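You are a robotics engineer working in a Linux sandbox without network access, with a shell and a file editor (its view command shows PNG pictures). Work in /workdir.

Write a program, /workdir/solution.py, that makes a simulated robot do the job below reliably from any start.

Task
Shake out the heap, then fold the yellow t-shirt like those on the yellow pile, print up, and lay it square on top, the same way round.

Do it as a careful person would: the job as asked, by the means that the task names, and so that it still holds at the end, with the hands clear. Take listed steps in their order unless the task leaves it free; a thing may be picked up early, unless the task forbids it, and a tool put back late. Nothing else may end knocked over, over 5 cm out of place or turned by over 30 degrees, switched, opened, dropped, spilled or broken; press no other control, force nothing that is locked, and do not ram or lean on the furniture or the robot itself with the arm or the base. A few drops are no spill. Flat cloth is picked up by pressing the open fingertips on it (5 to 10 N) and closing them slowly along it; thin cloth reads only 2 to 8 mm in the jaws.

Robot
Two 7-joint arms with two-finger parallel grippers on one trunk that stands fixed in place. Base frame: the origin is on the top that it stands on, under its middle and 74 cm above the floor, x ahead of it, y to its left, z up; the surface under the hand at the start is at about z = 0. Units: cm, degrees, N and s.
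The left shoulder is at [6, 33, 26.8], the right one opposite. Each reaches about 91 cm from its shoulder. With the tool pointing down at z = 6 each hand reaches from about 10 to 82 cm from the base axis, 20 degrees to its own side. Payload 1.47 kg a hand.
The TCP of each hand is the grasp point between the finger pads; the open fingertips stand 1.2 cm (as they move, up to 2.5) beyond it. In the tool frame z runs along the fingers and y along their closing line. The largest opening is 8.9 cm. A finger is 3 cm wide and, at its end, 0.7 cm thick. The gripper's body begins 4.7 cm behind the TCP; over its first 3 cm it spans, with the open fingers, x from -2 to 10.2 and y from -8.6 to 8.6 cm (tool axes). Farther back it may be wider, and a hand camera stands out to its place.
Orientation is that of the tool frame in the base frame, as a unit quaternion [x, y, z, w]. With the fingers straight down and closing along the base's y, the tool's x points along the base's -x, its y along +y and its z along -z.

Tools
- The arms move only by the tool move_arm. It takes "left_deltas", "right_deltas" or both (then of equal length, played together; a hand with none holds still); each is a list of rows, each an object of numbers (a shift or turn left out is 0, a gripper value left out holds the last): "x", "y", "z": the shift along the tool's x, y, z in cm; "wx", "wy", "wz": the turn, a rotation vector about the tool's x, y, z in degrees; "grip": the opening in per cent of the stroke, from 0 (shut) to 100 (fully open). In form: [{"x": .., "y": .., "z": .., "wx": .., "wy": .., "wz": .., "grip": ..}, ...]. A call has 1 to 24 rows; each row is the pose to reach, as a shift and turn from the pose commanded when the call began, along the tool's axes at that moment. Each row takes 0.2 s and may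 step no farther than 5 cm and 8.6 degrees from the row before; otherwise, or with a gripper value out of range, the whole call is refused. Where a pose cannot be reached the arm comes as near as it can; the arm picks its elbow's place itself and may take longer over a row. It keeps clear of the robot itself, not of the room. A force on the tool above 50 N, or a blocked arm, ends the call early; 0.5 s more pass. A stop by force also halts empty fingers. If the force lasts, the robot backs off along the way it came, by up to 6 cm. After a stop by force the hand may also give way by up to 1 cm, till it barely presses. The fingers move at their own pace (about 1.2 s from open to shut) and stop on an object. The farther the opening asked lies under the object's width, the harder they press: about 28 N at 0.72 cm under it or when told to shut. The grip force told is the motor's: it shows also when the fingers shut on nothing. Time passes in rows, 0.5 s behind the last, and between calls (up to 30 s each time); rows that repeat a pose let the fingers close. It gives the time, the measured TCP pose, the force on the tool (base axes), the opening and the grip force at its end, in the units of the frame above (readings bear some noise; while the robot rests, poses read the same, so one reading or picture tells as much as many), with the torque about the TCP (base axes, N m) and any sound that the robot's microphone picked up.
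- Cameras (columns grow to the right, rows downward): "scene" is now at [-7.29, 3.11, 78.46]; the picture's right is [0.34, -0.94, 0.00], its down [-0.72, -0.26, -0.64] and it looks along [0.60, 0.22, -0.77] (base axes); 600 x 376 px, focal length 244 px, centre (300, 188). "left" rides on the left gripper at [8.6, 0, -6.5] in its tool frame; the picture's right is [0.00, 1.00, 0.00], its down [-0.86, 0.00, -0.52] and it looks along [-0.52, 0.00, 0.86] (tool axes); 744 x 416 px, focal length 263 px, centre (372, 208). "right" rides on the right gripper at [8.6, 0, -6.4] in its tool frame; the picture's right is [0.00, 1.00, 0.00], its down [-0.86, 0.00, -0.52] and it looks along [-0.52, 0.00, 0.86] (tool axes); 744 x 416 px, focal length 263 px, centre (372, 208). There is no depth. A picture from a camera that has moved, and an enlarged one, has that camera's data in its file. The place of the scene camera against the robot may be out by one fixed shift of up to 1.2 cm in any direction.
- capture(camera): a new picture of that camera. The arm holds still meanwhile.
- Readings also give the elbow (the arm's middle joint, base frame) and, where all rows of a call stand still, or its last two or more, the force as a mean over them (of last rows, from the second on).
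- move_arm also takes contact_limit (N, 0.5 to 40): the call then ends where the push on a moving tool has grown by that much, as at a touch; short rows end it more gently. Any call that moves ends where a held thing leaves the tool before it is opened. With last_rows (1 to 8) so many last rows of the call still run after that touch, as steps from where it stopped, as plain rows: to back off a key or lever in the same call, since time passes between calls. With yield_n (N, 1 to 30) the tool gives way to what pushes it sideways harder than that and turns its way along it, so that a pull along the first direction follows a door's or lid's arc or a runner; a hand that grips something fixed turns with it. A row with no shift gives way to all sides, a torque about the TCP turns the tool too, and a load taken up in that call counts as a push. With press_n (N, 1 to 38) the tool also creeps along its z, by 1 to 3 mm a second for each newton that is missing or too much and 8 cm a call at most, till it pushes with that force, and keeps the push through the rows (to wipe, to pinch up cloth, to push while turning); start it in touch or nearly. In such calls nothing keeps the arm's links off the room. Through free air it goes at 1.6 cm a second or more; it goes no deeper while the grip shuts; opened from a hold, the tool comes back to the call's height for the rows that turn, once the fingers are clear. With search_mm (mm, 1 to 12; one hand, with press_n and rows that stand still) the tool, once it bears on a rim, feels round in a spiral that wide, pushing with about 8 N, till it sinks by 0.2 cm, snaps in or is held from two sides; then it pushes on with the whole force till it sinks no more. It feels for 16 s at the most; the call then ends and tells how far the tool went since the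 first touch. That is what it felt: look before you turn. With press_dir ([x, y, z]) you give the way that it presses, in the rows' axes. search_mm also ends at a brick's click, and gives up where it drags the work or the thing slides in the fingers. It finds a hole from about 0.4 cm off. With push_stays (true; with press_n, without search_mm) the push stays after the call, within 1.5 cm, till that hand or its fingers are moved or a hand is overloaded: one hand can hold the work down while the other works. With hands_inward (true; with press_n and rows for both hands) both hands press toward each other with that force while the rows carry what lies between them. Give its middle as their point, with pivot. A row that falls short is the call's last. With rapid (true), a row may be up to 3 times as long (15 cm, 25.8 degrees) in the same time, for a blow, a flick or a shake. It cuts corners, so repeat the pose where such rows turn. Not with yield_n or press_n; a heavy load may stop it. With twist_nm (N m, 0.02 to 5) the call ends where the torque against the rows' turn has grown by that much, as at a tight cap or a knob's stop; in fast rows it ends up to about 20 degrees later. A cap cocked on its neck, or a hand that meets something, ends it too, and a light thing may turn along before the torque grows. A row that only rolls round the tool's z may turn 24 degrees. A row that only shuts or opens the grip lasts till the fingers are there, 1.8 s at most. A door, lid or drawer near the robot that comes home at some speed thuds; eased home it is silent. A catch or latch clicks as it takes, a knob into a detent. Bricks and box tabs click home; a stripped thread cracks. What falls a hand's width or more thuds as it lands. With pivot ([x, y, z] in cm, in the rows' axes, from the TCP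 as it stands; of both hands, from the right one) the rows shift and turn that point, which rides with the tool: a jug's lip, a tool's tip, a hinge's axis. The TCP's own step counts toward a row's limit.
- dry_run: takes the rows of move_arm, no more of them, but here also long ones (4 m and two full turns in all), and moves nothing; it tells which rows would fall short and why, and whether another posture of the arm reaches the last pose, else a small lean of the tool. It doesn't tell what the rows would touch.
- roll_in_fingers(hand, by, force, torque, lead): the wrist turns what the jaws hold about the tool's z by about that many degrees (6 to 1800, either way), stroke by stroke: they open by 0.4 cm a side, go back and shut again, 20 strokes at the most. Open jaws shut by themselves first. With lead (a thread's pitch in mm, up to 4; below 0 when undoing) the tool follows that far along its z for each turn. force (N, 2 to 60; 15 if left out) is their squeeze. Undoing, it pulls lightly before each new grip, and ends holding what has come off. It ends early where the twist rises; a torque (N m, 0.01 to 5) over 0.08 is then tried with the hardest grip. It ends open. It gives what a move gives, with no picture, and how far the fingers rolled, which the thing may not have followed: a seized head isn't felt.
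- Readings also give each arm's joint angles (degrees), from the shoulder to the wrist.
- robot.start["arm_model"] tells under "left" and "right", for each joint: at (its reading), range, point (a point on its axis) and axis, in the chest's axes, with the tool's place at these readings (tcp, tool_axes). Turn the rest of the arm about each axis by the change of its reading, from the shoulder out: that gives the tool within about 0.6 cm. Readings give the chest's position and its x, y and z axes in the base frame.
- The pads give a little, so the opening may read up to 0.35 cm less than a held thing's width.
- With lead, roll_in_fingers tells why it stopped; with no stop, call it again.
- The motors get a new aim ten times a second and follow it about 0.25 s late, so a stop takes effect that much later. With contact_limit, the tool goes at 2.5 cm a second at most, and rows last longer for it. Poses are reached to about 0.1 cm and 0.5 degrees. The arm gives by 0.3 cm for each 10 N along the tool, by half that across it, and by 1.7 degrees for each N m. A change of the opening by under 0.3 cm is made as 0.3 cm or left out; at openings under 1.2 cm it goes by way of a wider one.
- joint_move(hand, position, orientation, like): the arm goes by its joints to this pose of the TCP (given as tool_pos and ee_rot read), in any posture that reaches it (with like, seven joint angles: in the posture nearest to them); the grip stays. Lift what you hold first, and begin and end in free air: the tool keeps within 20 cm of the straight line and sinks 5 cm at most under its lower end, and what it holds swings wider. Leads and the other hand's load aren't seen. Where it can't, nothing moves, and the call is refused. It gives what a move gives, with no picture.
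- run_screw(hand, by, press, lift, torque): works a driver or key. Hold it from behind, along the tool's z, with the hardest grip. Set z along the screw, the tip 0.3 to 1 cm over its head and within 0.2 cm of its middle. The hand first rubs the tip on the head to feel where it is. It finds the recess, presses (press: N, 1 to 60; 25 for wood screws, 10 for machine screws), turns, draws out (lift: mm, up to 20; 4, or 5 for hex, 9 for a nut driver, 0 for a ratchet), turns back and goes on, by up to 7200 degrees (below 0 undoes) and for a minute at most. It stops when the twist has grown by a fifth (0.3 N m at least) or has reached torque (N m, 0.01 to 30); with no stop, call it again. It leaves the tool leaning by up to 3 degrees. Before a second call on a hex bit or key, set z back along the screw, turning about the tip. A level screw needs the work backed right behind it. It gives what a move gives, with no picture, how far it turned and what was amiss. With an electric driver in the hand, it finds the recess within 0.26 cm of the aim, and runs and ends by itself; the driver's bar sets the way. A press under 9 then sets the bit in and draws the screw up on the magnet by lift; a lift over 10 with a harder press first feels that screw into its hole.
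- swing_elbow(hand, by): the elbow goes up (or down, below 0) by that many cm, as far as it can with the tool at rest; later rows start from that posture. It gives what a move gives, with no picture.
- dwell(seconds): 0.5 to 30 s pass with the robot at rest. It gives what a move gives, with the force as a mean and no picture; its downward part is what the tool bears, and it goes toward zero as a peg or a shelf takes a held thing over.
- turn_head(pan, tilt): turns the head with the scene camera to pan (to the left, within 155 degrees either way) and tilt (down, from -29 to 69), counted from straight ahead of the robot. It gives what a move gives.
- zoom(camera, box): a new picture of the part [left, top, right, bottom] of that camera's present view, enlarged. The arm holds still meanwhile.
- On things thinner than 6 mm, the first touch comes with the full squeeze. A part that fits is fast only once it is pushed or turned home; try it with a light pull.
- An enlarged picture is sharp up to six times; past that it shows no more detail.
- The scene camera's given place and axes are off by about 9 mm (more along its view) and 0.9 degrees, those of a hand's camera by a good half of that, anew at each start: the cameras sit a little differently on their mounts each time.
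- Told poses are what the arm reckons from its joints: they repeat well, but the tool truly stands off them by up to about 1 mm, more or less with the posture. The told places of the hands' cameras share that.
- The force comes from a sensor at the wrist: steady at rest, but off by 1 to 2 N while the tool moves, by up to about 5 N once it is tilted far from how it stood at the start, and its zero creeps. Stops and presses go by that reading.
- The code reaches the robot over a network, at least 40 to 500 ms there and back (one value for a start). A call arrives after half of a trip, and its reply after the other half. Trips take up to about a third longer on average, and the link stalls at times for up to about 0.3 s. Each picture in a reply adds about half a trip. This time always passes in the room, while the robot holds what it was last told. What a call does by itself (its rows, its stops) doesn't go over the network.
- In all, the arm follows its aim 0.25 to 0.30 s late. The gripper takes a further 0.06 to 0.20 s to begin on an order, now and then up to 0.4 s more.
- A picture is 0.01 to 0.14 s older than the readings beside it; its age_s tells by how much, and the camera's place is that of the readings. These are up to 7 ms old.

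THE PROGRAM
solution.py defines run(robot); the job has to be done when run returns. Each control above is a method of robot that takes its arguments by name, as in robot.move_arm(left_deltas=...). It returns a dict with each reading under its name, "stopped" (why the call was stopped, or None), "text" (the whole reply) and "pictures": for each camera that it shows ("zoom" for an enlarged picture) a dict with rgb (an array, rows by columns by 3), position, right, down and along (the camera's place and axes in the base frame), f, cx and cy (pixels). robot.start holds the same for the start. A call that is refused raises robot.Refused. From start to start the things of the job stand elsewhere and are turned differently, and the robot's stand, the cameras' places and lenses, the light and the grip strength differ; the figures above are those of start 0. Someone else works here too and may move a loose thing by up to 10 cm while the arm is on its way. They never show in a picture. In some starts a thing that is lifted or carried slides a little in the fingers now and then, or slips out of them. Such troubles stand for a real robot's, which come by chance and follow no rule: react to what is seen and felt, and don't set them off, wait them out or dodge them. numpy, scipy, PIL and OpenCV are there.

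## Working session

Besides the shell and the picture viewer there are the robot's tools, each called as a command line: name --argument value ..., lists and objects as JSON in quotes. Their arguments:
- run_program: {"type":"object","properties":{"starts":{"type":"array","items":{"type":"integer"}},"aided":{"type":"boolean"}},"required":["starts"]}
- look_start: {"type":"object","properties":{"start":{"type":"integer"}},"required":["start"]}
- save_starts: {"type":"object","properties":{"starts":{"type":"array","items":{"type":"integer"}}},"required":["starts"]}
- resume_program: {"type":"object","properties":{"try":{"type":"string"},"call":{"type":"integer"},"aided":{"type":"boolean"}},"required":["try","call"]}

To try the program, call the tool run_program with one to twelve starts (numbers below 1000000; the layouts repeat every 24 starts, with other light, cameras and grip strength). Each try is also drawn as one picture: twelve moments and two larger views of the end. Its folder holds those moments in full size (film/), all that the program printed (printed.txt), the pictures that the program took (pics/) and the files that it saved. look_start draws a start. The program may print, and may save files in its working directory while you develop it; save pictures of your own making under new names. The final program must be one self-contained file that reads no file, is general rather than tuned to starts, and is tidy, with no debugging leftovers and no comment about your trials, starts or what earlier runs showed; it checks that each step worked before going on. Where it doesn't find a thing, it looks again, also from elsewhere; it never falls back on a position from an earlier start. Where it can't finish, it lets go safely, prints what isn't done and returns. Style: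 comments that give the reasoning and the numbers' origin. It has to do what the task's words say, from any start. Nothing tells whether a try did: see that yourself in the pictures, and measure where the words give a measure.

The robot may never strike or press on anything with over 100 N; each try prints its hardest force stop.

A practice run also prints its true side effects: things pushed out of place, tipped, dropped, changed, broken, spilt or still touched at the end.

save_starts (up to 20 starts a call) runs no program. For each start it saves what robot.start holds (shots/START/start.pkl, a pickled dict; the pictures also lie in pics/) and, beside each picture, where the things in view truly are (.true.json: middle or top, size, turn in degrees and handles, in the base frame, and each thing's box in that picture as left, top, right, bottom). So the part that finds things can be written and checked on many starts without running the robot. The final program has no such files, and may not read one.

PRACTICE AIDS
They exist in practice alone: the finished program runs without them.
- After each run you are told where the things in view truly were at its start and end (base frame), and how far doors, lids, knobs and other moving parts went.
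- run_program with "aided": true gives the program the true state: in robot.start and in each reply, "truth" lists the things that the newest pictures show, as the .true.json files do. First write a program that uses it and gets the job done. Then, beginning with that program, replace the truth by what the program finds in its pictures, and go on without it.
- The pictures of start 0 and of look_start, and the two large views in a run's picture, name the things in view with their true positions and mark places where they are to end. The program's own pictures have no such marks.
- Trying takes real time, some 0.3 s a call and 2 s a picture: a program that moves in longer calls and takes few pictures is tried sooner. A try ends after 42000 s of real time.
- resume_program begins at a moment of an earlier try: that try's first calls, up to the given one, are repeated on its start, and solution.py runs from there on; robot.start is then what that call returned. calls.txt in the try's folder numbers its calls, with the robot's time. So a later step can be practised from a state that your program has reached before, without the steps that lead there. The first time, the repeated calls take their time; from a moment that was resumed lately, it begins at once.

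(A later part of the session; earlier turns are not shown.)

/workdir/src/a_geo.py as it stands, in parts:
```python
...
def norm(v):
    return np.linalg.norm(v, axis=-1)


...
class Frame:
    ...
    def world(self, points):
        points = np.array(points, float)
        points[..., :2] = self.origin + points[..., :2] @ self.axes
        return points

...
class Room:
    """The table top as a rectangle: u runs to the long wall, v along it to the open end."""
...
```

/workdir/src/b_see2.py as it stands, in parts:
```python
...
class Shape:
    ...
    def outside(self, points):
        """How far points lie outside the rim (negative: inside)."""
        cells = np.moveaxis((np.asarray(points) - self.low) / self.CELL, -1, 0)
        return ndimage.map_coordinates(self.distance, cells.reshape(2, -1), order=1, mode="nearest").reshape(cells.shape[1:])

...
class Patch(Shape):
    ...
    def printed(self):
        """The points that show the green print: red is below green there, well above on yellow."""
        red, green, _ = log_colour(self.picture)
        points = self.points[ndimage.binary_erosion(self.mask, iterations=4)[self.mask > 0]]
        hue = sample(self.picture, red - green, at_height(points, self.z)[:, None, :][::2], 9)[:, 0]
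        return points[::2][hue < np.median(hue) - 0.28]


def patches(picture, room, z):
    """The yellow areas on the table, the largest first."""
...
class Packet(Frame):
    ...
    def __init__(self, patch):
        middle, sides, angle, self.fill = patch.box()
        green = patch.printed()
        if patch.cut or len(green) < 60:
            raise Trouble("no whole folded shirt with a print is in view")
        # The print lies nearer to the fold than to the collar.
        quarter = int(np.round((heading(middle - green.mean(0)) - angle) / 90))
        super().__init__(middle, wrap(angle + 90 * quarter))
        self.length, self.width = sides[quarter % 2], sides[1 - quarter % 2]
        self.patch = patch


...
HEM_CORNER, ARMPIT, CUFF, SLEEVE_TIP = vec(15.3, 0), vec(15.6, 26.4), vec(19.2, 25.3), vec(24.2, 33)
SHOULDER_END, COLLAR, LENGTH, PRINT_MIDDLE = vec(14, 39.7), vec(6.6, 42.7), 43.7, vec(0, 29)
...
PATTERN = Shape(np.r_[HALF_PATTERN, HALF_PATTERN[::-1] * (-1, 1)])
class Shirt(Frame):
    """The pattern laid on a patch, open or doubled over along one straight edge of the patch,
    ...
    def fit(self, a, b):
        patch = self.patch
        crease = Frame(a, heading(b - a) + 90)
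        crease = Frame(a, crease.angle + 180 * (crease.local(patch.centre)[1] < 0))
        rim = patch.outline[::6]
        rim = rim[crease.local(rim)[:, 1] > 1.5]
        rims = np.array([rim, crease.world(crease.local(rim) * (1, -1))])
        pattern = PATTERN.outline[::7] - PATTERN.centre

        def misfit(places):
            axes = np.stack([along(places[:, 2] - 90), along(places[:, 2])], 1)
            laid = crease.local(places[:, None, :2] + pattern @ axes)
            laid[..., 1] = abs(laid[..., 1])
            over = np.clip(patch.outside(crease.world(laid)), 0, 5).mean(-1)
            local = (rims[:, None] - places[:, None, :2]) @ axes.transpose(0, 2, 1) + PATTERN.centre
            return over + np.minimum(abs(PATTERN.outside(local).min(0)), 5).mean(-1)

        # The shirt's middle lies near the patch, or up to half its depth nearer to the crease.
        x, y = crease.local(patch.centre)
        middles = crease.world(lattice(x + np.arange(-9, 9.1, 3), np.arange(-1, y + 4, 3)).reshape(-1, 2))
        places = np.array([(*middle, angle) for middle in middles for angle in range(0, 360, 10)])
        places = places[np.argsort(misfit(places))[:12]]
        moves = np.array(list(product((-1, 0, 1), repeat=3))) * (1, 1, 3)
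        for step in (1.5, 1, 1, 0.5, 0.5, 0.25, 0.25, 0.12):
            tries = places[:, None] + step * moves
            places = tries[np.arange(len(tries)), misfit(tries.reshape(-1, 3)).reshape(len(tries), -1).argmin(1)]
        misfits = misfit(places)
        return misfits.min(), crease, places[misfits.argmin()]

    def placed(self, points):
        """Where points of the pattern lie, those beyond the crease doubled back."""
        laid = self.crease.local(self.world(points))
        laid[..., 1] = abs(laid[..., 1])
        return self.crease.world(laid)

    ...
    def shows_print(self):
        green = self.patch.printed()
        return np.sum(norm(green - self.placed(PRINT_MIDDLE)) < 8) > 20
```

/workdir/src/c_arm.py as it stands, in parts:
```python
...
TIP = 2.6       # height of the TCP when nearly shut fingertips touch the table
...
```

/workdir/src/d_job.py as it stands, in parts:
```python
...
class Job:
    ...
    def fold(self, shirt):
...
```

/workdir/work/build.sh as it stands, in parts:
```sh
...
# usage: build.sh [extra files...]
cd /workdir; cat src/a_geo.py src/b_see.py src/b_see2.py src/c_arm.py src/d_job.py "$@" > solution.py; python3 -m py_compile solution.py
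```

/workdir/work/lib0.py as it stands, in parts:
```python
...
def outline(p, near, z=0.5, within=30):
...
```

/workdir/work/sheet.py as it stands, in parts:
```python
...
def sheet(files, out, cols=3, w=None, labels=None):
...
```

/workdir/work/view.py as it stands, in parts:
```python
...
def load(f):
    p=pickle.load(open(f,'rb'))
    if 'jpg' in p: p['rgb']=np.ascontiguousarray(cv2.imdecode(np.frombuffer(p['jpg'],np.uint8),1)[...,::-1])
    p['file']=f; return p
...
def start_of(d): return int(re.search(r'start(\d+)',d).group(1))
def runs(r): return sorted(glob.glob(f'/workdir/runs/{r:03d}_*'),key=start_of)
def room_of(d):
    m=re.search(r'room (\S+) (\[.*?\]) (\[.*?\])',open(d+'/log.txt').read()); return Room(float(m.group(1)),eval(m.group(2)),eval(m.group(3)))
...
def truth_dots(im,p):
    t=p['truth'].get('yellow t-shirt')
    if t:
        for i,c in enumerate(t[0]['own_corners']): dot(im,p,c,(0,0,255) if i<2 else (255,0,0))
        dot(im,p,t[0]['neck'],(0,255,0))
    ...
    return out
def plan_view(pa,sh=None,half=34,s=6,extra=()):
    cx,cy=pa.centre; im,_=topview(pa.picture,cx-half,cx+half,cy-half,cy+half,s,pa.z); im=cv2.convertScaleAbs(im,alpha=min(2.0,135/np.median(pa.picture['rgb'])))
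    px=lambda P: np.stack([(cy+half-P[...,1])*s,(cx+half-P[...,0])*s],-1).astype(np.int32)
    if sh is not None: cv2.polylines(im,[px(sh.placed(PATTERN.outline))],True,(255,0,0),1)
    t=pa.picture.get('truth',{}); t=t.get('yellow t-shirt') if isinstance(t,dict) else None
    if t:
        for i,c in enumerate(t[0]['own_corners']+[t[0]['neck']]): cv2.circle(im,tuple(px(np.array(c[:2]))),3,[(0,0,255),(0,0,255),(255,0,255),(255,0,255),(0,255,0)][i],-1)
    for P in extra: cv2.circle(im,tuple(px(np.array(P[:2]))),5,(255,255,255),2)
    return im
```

View /workdir/work/a.png

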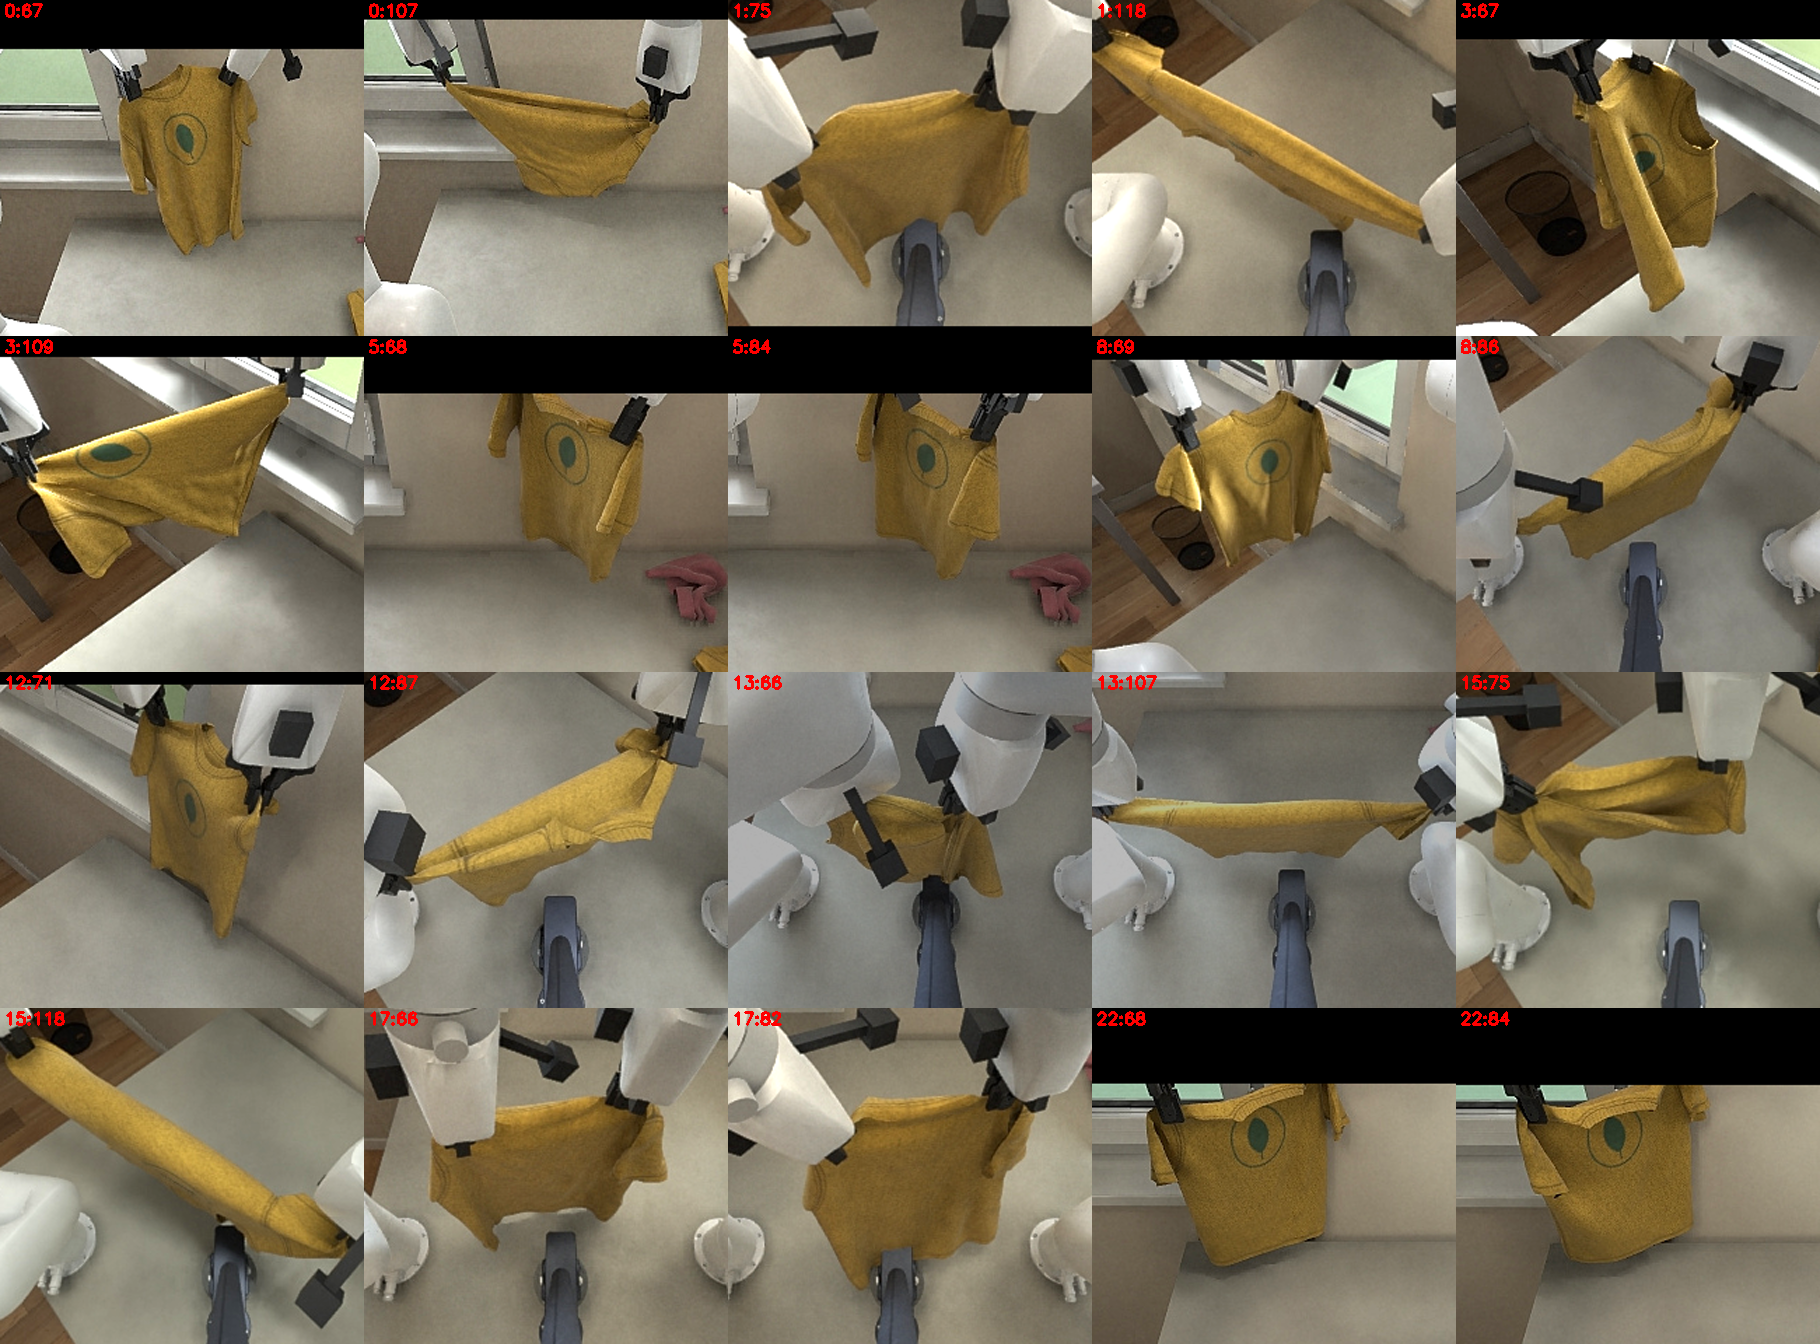

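```bash
cd /workdir
cat > work/t14.py <<'E'
exec(open('/workdir/work/view.py').read())
S=[]
for r in (10,11):
  for d in runs(r):
    log=open(d+'/log.txt').read(); room=room_of(d)
    for m in re.finditer(r'>> spread\n((?:[\[ ].*\n)+)>> look\n.*\n\[\d+\] pic (\d+) zoom',log):
        p=load(glob.glob(d+f'/p{int(m.group(2)):03d}*')[0]); S.append((f'{r}/{start_of(d)}:{p["call"]}',p['file'],(room.angle,room.low,room.high)))
pickle.dump(S,open('work/states.pkl','wb')); print(len(S))
E
python3 work/t14.py; grep -h "holds no\|would not\|STOPPED\|REFUSED" runs/011_*/log.txt | cut -c1-150 | head; grep -h "\] join" runs/011_start3/log.txt | sed 's/F \[[^]]*\]//g' | cut -c1-200 | head -12; grep -v "pic\|realign" runs/011_start22/log.txt | sed 's/F \[[^]]*\]//g; s/ j \[[^]]*\]//g' | cut -c1-170 | head -90
```

```text
45
[10 t=17.1 r=48] join {'like': [104, -36, 0, 100, 0, 132, -1]} R 0 [2.3, -18.4, 50.0, 104.9, 3.6, -14.7] w 8.9  el 1 c 3.7 j [100, -36, 2, 100, 1, 132, -3] 
[11 t=19.4 r=54] join {'like': [156, -20, 35, 113, 11, 83, -12]} R 0 [-31.8, -45.6, 34.8, 199.9, 0.0, -0.1] w 8.9  el 0 c 3.8 j [153, -20, 37, 113, 12, 84, -13] 
[13 t=30.6 r=93] join {'like': [104, -36, 0, 100, 0, 132, -1]} R 0 [2.4, -18.5, 50.0, 104.9, 3.7, -14.4] w 8.9  el 0 c 3.7 j [100, -36, 2, 100, 0, 132, -3] 
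[14 t=33.6 r=102] join {'like': [10, -50, 0, 141, 0, 89, 0]} R 0 [28.6, -29.0, 32.0, 9.9, -0.0, 0.2] w 8.9  el 0 c 5.6 j [10, -50, 0, 141, 0, 89, 0] 
[31 t=67.5 r=888] join {'like': [0, -50, 0, 141, 0, 89, 0]} L 0 [29.0, 33.0, 32.0, -0.1, 0.1, 0.1] w 4.0  el 0 c 7.7 j [0, -50, 0, 141, 0, 89, 0] 
[85 t=185.6 r=3870] join {'like': [12, -56, 0, 158, 0, 92, 58]} R 0 [20.7, -29.8, 22.1, -45.4, -14.6, -3.1] w 4.0  el 0 c 4.9 j [13, -55, 0, 158, 0, 92, 58] 
[86 t=188.7 r=3881] join {'like': [10, -50, 0, 141, 0, 89, 0]} R 0 [28.6, -28.9, 31.9, 9.9, 0.0, 0.0] w 4.0  el 0 c 5.7 j [10, -50, 0, 141, 0, 89, 0] 
layout 22 {'opening': 28, 'bite': 2.1, 'anchored': False, 'carry_fold_end': True, 'carry_opening': 45}
room -0.5 [-6.0, -77.0] [74.0, 43.0]
[1 t=2.9 r=7] move {'rapid': True} L 10 [29.0, 33.0, 32.0, -0.2, 0.0, 0.1] w 8.9  el 3 c 7.5 R 10 [28.9, -33.1, 32.0, -0.3, -0.1, -0.1] w 8.9  el 0 c 7.5 
>> survey
[4 t=6.7 r=18] turn {'pan': -115, 'tilt': 58} 
[6 t=9.2 r=24] turn {'pan': -55, 'tilt': 58} 
[8 t=11.5 r=30] turn {'pan': 0, 'tilt': 58} 
>> measure_packet
>> look_down
[10 t=13.5 r=35] move {'rapid': True} R 3 [34.6, -58.0, 34.8, -40.1, -0.1, 0.0] w 8.9  el 3 c 7.6 
>> look_down
[12 t=15.2 r=40] move {'rapid': True} R 1 [36.5, -62.5, 34.9, -40.1, 0.1, -0.0] w 8.9  el 2 c 7.6 
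<< measure_packet [32.2, -58.8] -24.3 18.3 22.3 0.9 cpu 0.1
pile truth [{'name': 'folded yellow t-shirt', 'centre': [32.2, -58.7, 3.1], 'size': [18.9, 22.9, 2.1], 'yaw': -114.0, 'tilt': 0, 'foot_top_z': [2.1, 4.2]}, {'name': 'fold
places [(0.2, -180, [42.0, 4.0]), (2.1, -165, [41.0, 3.0]), (2.3, -150, [40.0, 4.0]), (2.1, -135, [40.0, -0.0]), (0.7, -120, [39.0, 5.0]), (1.1, -105, [41.0, 2.0]), (-8.3
[14 t=25.6 r=87] move {'rapid': True} R 4 [28.9, -33.0, 32.0, 0.3, 0.3, -0.5] w 8.9  el 0 c 7.7 
>> lay_flat
>> look
>> shake_out
>> look_down
[17 t=28.1 r=97] move {'rapid': True} L 3 [50.6, 20.3, 27.8, -19.9, -0.5, 0.1] w 8.9  el 0 c 7.7 
>> take
[19 t=30.5 r=106] move {'rapid': True} L 4 [37.1, 19.2, 11.9, -97.3, 0.5, -0.4] w 8.9  el 2 c 7.8 
[21 t=32.5 r=135] move  L 4 [38.2, 19.8, 3.3, -97.1, 0.2, 0.2] w 4.0  el 0 c 7.1 
[22 t=34.0 r=211] move {'press_n': 7} L 3 [38.4, 19.8, 2.8, -97.1, 0.6, 0.0] w 4.0  el 0 c 6.6 
[23 t=35.8 r=321] move {'press_n': 7} L 1 [38.5, 19.8, 2.9, -97.1, 0.7, -0.1] w 0.4  el 0 c 6.6 
>> trail
[24 t=38.0 r=407] move {'rapid': True} L 7 [51.2, -1.8, 65.3, -110.0, 38.8, -29.8] w 0.4  el 0 c 4.6 
[25 t=40.8 r=494] move {'rapid': True} L 8 [50.7, -1.4, 66.0, -110.7, 39.9, -30.9] w 0.4  el 0 c 5.0 
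[26 t=43.1 r=558] move {'rapid': True} L 3 [53.5, -17.1, 57.1, -119.1, 34.7, -36.2] w 0.4  el 2 c 3.3 
[27 t=47.9 r=714] move  L 16 [44.6, 33.9, 12.0, -71.7, -0.0, 0.2] w 0.4  el 0 c 7.8 
>> look
[30 t=51.9 r=801] move  L 7 [44.6, 34.1, 21.0, -71.7, -0.1, 0.1] w 4.0  el 0 c 7.8 
[31 t=53.5 r=805] move {'rapid': True} L 4 [29.0, 32.9, 32.0, 0.0, 0.5, 0.3] w 4.0  el 8 c 7.7 
>> take
[32 t=56.1 r=811] move {'rapid': True} R 5 [50.6, 0.7, 12.2, -29.9, -0.4, 0.1] w 8.9  el 5 c 7.7 
[34 t=58.2 r=833] move  R 4 [50.8, -0.9, 3.2, -30.4, -0.1, 0.0] w 4.0  el 5 c 7.7 
[35 t=59.6 r=879] move {'press_n': 7} R 3 [50.9, -0.7, 2.9, -30.2, 0.4, 0.5] w 4.1  el 5 c 7.6 
[36 t=65.5 r=1137] move {'press_n': 7} R 1 [51.1, -0.7, 3.0, -30.4, 0.4, 0.5] w 0.3  el 5 c 7.7 
>> trail
[37 t=67.5 r=1202] move {'rapid': True} R 6 [50.8, 0.6, 65.4, -30.7, 35.5, 26.1] w 0.3  el 0 c 3.0 
[38 t=71.2 r=1287] move {'rapid': True} R 8 [50.6, 0.6, 65.9, -30.2, 36.2, 27.4] w 0.3  el 0 c 3.2 
[39 t=73.5 r=1341] move {'rapid': True} R 3 [53.6, 16.2, 57.1, -21.2, 34.8, 36.0] w 0.3  el 2 c 3.7 
[40 t=78.3 r=1471] move  R 16 [44.4, -34.8, 11.8, -70.0, 0.1, 0.1] w 0.3  el 0 c 7.8 
>> look
>> spread_plan
<< spread_plan [[53.9, 11.2, 2.6, 127.7, 0.0, 0.0], [60.0, 20.6, 3.4, 124.5, 0.0, 0.0]] [[44.4, -34.8, 11.8, -70.0, 0.1, 0.1], [47.0, -27.6, 3.4, -73.3, 0.0, 0.0]] cpu 0.
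>> take
[43 t=84.2 r=1662] join {'like': [24, 18, 0, 113, 0, 49, 152]} L 0 [54.0, 11.2, 11.9, 127.5, 0.3, 0.0] w 4.0  el 0 c 6.6 
[45 t=86.4 r=1741] move  L 4 [55.6, 8.4, 3.4, 128.0, -0.1, 0.1] w 4.0  el 0 c 5.8 
[46 t=87.8 r=1793] move {'press_n': 7} L 3 [55.6, 8.4, 2.8, 128.0, -0.2, -0.2] w 4.1  el 0 c 5.8 
[47 t=89.6 r=1859] move {'press_n': 7} L 1 [55.8, 8.3, 2.8, 127.9, -0.0, -0.4] w 0.3  el 0 c 5.9 
>> spread
[48 t=92.4 r=1946] move {'rapid': True} L 6 [43.2, 22.2, 48.2, 124.7, -0.1, 0.5] w 0.3  el 0 c 7.6 R 6 [31.9, -20.8, 48.6, -73.7, -0.2, -0.0] w 0.3  el 8 c 7.6 
[49 t=93.6 r=1980] move  L 1 [43.7, 23.4, 48.6, 124.3, -0.2, -0.0] w 0.3  el 0 c 7.7 R 1 [31.6, -22.0, 48.6, -73.2, -0.2, -0.0] w 0.3  el 7 c 7.6 
[50 t=94.7 r=2013] move  L 1 [43.9, 24.7, 48.6, 124.2, -0.2, -0.0] w 0.3  el 0 c 7.5 R 1 [31.1, -23.1, 48.6, -73.0, 0.4, 0.1] w 0.3  el 7 c 7.4 
[51 t=97.2 r=2095] move {'rapid': True} L 8 [43.9, 24.5, 48.6, 124.7, 0.3, -0.2] w 0.3  el 0 c 7.8 R 8 [31.3, -22.9, 48.6, -73.6, -0.0, 0.2] w 0.3  el 7 c 7.4 
[52 t=99.6 r=2163] move {'rapid': True} L 4 [25.2, 29.4, 38.7, 124.6, -0.1, 0.2] w 0.3  el 2 c 7.5 R 4 [12.4, -17.9, 38.6, -73.5, -0.2, -0.3] w 0.3  el 29 c 7.6 
[54 t=103.2 r=2274] move  L 12 [59.9, 20.0, 3.5, 124.2, 0.0, -0.2] w 0.3  el 0 c 3.6 R 12 [47.2, -27.0, 3.4, -73.2, -0.2, -0.0] w 0.3  el 5 c 7.9 
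[55 t=105.5 r=2331] move  L 7 [59.7, 20.1, 12.5, 124.2, 0.0, -0.2] w 4.0  el 0 c 3.6 R 7 [47.1, -26.9, 12.5, -73.2, 0.0, -0.0] w 4.0  el 0 c 7.6 
[56 t=107.9 r=2339] move {'rapid': True} L 7 [29.0, 32.8, 32.0, -0.0, 0.0, 0.2] w 4.0  el 9 c 7.4 R 7 [29.0, -33.1, 32.0, 0.3, 0.1, 0.3] w 4.0  el 5 c 7.5 
>> look
   SHIRT [68.1, 10.0] 206.6 misfit 0.9 strays [20.200000762939453, 5.099999904632568] print False grips [12.5, 40.3] [-12.5, 40.3] ready False
>> flat_plan
<< flat_plan [[28.5, 3.3, 2.6, -85.8, 0.0, 0.0], [18.4, 5.4, 3.4, -81.5, 0.0, 0.0]] [[38.8, -17.9, 2.6, -36.2, 0.0, 0.0], [30.3, -15.2, 3.4, -31.9, 0.0, 0.0]] cpu 0.6
>> take
[59 t=111.4 r=2350] move {'rapid': True} L 5 [28.6, 3.3, 12.0, -85.5, -0.1, -0.1] w 4.0  el 0 c 7.8 R 5 [38.8, -18.0, 11.9, -36.4, -0.2, -0.3] w 4.0  el 5 c 7.8 
[62 t=114.6 r=2383] move  L 4 [29.2, 2.1, 3.3, -85.8, 0.1, 0.1] w 4.0  el 0 c 7.6 R 4 [38.1, -19.9, 3.3, -36.4, 0.1, -0.3] w 4.0  el 0 c 7.1 
[63 t=116.1 r=2422] move {'press_n': 7} L 3 [29.4, 2.0, 2.6, -85.7, 0.4, 0.1] w 4.1  el 0 c 7.3 R 3 [38.2, -19.8, 2.6, -36.4, 0.4, 0.0] w 4.0  el 1 c 6.6 
[64 t=118.4 r=2503] move {'press_n': 7} L 1 [29.5, 1.9, 2.8, -85.6, 0.3, -0.3] w 0.4  el 0 c 7.3 R 1 [38.3, -19.8, 2.7, -36.2, 0.8, 0.2] w 0.3  el 1 c 6.4 
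>> spread
[65 t=121.5 r=2596] move {'rapid': True} L 7 [35.3, 14.9, 54.0, -81.8, -0.3, 0.1] w 0.4  el 1 c 5.4 R 7 [47.4, -5.3, 53.8, -32.2, 11.9, 7.9] w 0.3  el 2 c 2.9 
[66 t=123.6 r=2654] move {'rapid': True} L 4 [35.4, 14.8, 54.5, -81.3, 0.2, 0.1] w 0.4  el 1 c 5.1 R 4 [47.0, -5.3, 54.5, -31.8, 12.2, 8.5] w 0.3  el 1 c 2.8 
[67 t=126.2 r=2730] move {'rapid': True} L 4 [54.7, 26.0, 44.3, -81.8, 0.0, -0.0] w 0.4  el 1 c 4.7 R 4 [66.4, 5.9, 44.7, -31.7, 33.6, 21.7] w 0.3  el 6 c 3.1 
[69 t=131.2 r=2915] move  L 15 [18.6, 5.2, 3.4, -81.2, -0.2, 0.1] w 0.4  el 0 c 5.2 R 15 [30.4, -14.8, 3.1, -32.2, 0.5, -0.0] w 0.3  el 3 c 5.2 
[70 t=134.2 r=3001] move  L 7 [18.6, 5.1, 12.4, -81.2, -0.2, 0.1] w 4.0  el 0 c 6.4 R 7 [30.4, -14.8, 12.1, -32.0, 0.2, -0.1] w 4.0  el 10 c 6.8 
[71 t=136.2 r=3009] move {'rapid': True} L 5 [28.9, 33.0, 32.0, 0.0, 0.2, -0.3] w 4.0  el 9 c 7.4 R 5 [29.0, -33.0, 31.9, 0.1, 0.1, 0.1] w 4.0  el 1 c 7.5 
>> look
   SHIRT [55.7, 19.3] 217.4 misfit 1.9 strays [3.700000047683716, 6.300000190734863] print False grips [12.5, 40.3] [-12.5, 40.3] ready False
>> flat_plan
<< flat_plan [[18.7, 5.0, 2.6, 94.2, 0.0, 0.0], [18.4, 5.4, 3.4, 88.4, 0.0, 0.0]] [[32.1, -13.6, 2.6, -25.3, 0.0, 0.0], [30.3, -15.2, 3.4, -31.1, 0.0, 0.0]] cpu 0.7
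>> take
[74 t=140.1 r=3024] move {'rapid': True} L 6 [18.7, 5.2, 11.9, 94.2, 0.2, 0.4] w 4.0  el 8 c 3.8 R 6 [32.2, -13.7, 12.0, -25.3, -0.1, -0.1] w 4.0  el 8 c 7.8 
[77 t=142.6 r=3050] move  L 4 [19.1, 2.7, 3.3, 94.1, -0.2, 0.1] w 4.0  el 0 c 4.8 R 4 [31.9, -16.0, 3.3, -25.3, -0.2, 0.1] w 4.0  el 2 c 5.6 
[78 t=144.0 r=3120] move {'press_n': 7} L 3 [19.1, 2.7, 2.6, 94.2, 0.0, 0.0] w 4.0  el 0 c 3.7 R 3 [32.0, -15.9, 2.7, -25.2, 0.0, 0.2] w 4.0  el 1 c 5.5 
[79 t=145.8 r=3238] move {'press_n': 7} L 1 [19.3, 2.6, 2.7, 94.5, -0.1, -0.3] w 0.4  el 0 c 3.9 R 1 [32.2, -15.8, 2.7, -25.2, 0.3, 0.5] w 0.4  el 1 c 5.5 
>> spread
[80 t=148.3 r=3370] move {'rapid': True} L 7 [35.6, 14.4, 54.1, 88.1, -0.2, 0.2] w 0.4  el 1 c 5.2 R 7 [46.8, -4.7, 54.0, -31.1, 12.2, 7.9] w 0.3  el 1 c 2.9 
[81 t=149.4 r=3430] move  L 1 [35.2, 15.1, 54.4, 88.4, -0.1, -0.1] w 0.4  el 1 c 5.3 R 1 [47.1, -5.5, 54.5, -31.4, 12.3, 8.4] w 0.3  el 1 c 2.8 
[82 t=151.2 r=3528] move {'rapid': True} L 4 [35.5, 14.8, 54.4, 88.4, 0.0, 0.0] w 0.4  el 0 c 5.1 R 4 [47.1, -5.3, 54.3, -30.9, 12.6, 8.2] w 0.3  el 1 c 3.0 
```

```bash
cd /workdir; python3 - <<'E'
s=open('src/b_see2.py').read()
s=s.replace('''        self.patch = patch
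        hull =''','''        self.patch, self.green = patch, patch.printed()
        hull =''')
s=s.replace('''        pattern = PATTERN.outline[::7] - PATTERN.centre
''','''        pattern = np.r_[PATTERN.outline[::7], [PRINT_MIDDLE]] - PATTERN.centre
''')
s=s.replace('''            over = np.clip(patch.outside(crease.world(laid)), 0, 5).mean(-1)
''','''            laid = crease.world(laid)
            over = np.clip(patch.outside(laid), 0, 5).mean(-1)
            if len(self.green) > 20:
                over += 0.2 * np.clip(norm(laid[:, -1] - np.median(self.green, 0)) - 3.5, 0, 6)
''')
s=s.replace('''        green = self.patch.printed()
        return np.sum(norm(green - self.placed(PRINT_MIDDLE)) < 8) > 20''','''        return np.sum(norm(self.green - self.placed(PRINT_MIDDLE)) < 8) > 20''')
open('src/b_see2.py','w').write(s)
E
cat > work/t15.py <<'E'
exec(open('/workdir/work/view.py').read())
S=pickle.load(open('work/states.pkl','rb')); ims=[];L=[]
for name,f,rm in S:
    p=load(f); pa=patches(p,Room(*rm),0.5)[0]; sh=Shirt(pa); t=p['truth']['yellow t-shirt'][0]; c=np.array(t['own_corners'])[:,:2]
    def err(P,C): q=sh.placed(np.array([P,P*(-1,1)])); return min(norm(q-C).max(),norm(q-C[::-1]).max())
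    e=err(HEM_CORNER,c[:2]),err(SLEEVE_TIP,c[2:])
    ims.append(plan_view(pa,sh,32,3.7)); L.append(f'{name} {sh.misfit:.1f} e{e[0]:.0f},{e[1]:.0f} g{len(sh.green)}')
sheet(ims,'work/a.png',8,None,L)
E
sed -i 's/def plan_view(pa,sh=None,half=34,s=6,extra=()):/def plan_view(pa,sh=None,half=34,s=6,extra=()):/' work/view.py; python3 work/t15.py
```

```text
(no output)
```

View /workdir/work/a.png

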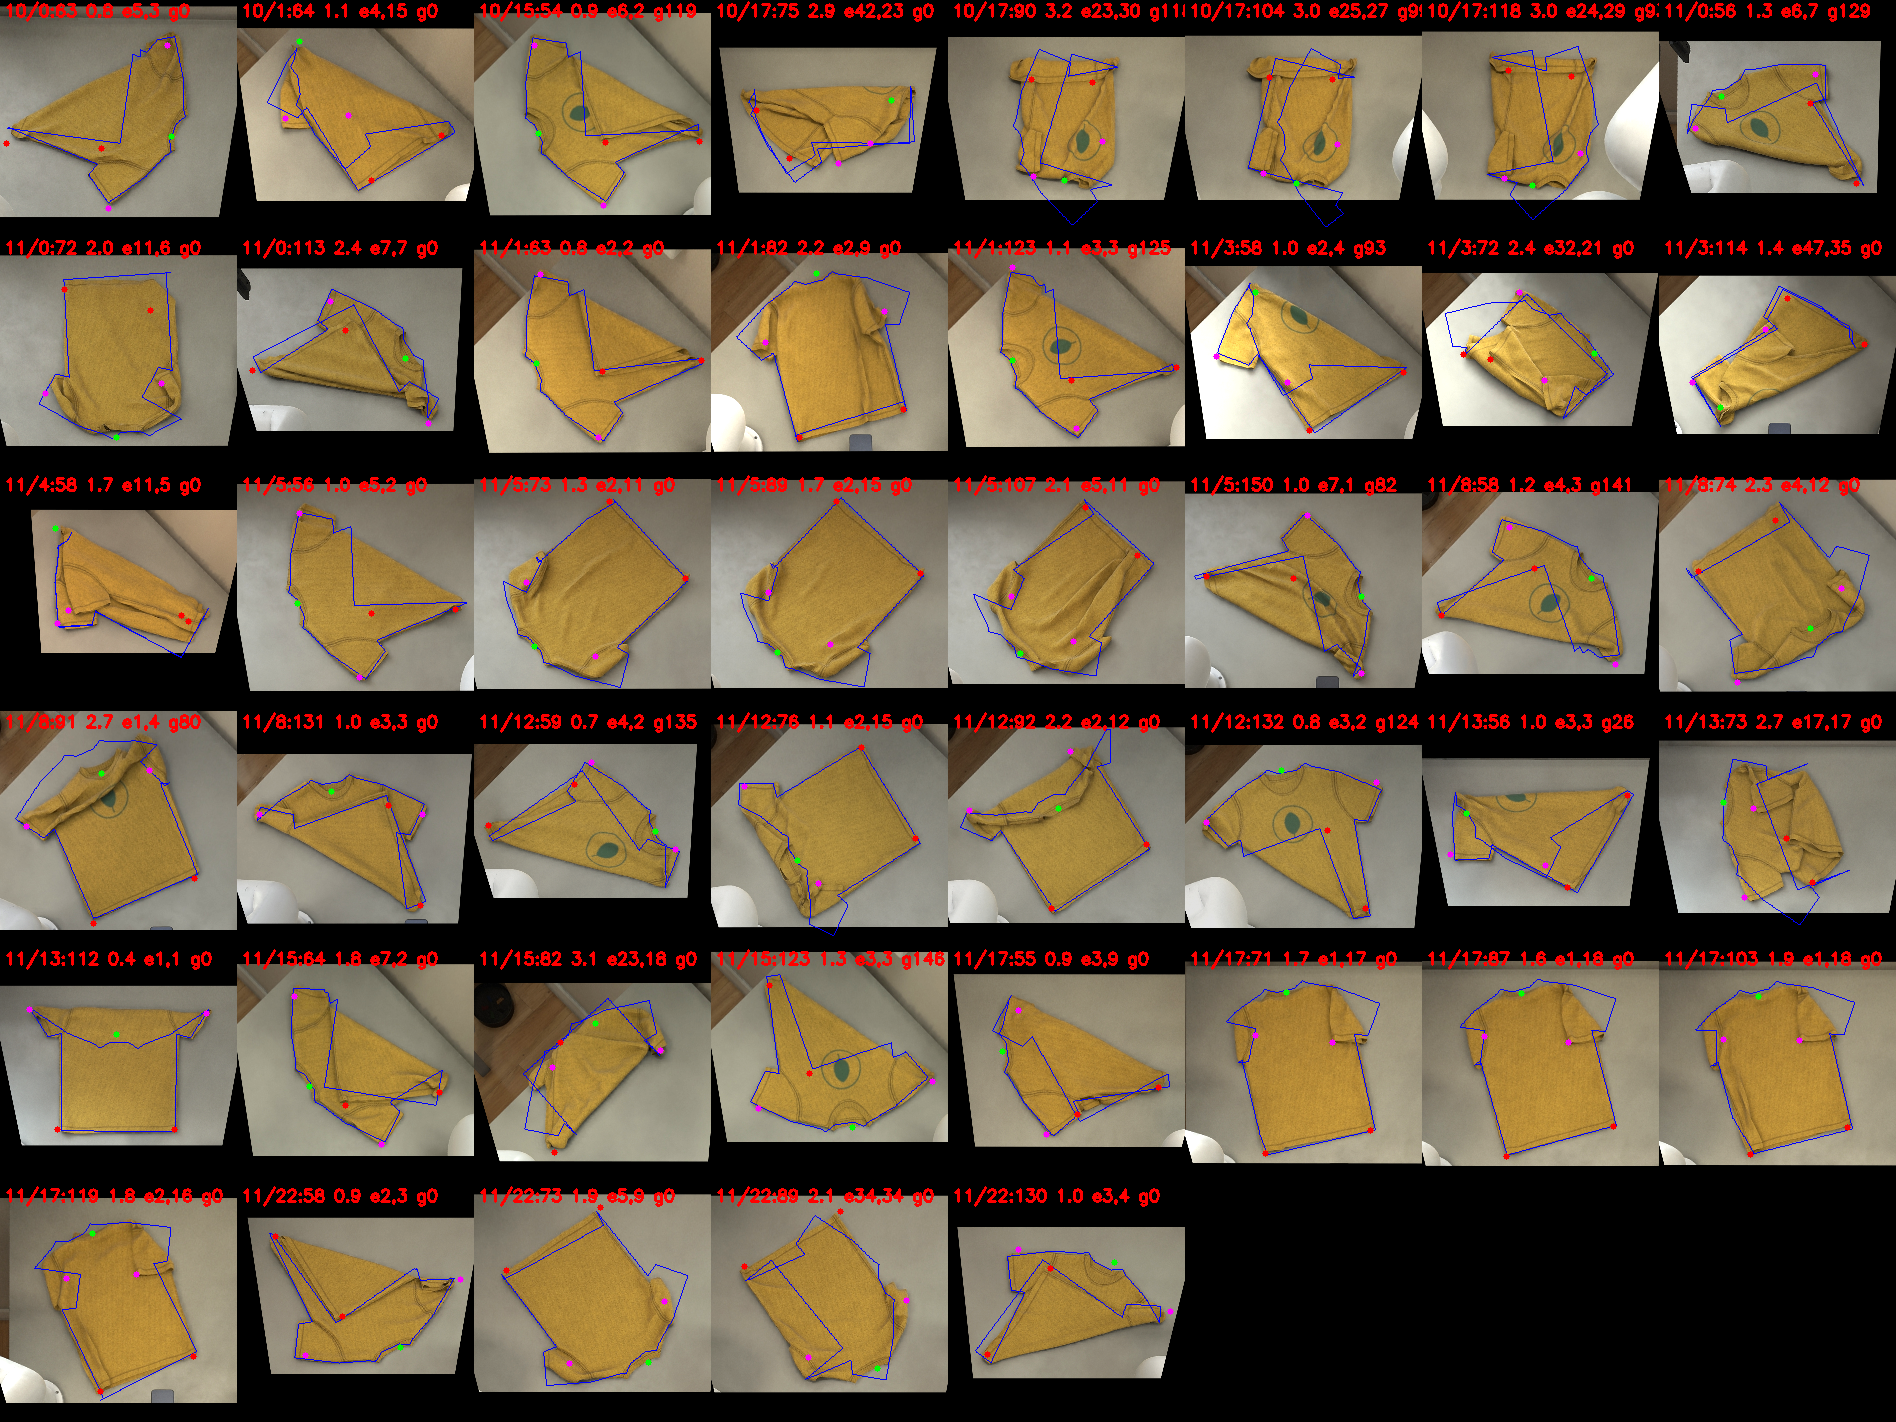

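```bash
cd /workdir; wc -l src/*.py; ls work runs | head -100
```

```text
  277 src/a_geo.py
   65 src/b_see.py
  214 src/b_see2.py
  279 src/c_arm.py
  515 src/d_job.py
   73 src/y_log.py
   93 src/z10.py
   64 src/z11.py
 1580 total
runs:
002_start1
004_start0
004_start1
004_start12
005_start10
005_start11
005_start13
005_start2
005_start3
005_start4
005_start5
005_start6
005_start7
005_start8
005_start9
006_start14
006_start15
006_start16
006_start17
006_start18
006_start19
006_start20
006_start21
006_start22
006_start23
007_start0
008_start19
008_start22
008_start5
009_start0
009_start11
009_start17
009_start18
009_start19
009_start2
009_start20
009_start22
009_start5
009_start7
010_start0
010_start1
010_start12
010_start13
010_start15
010_start17
010_start18
010_start22
010_start3
010_start4
010_start5
010_start8
011_start0
011_start1
011_start12
011_start13
011_start15
011_start17
011_start18
011_start22
011_start3
011_start4
011_start5
011_start8

work:
a.png
a1.png
a2.png
a3.png
all.sh
b.png
build.sh
ik.py
kin.py
lib0.py
mk.sh
mock.py
rooms.pkl
s0.png
s1.png
sheet.py
states.pkl
t1.py
t10.py
t11.py
t12.py
t13.py
t14.py
t15.py
t16.py
t2.py
t3.py
t4.py
t5.py
t6.py
t7.py
t8.py
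t9.py
view.py
```

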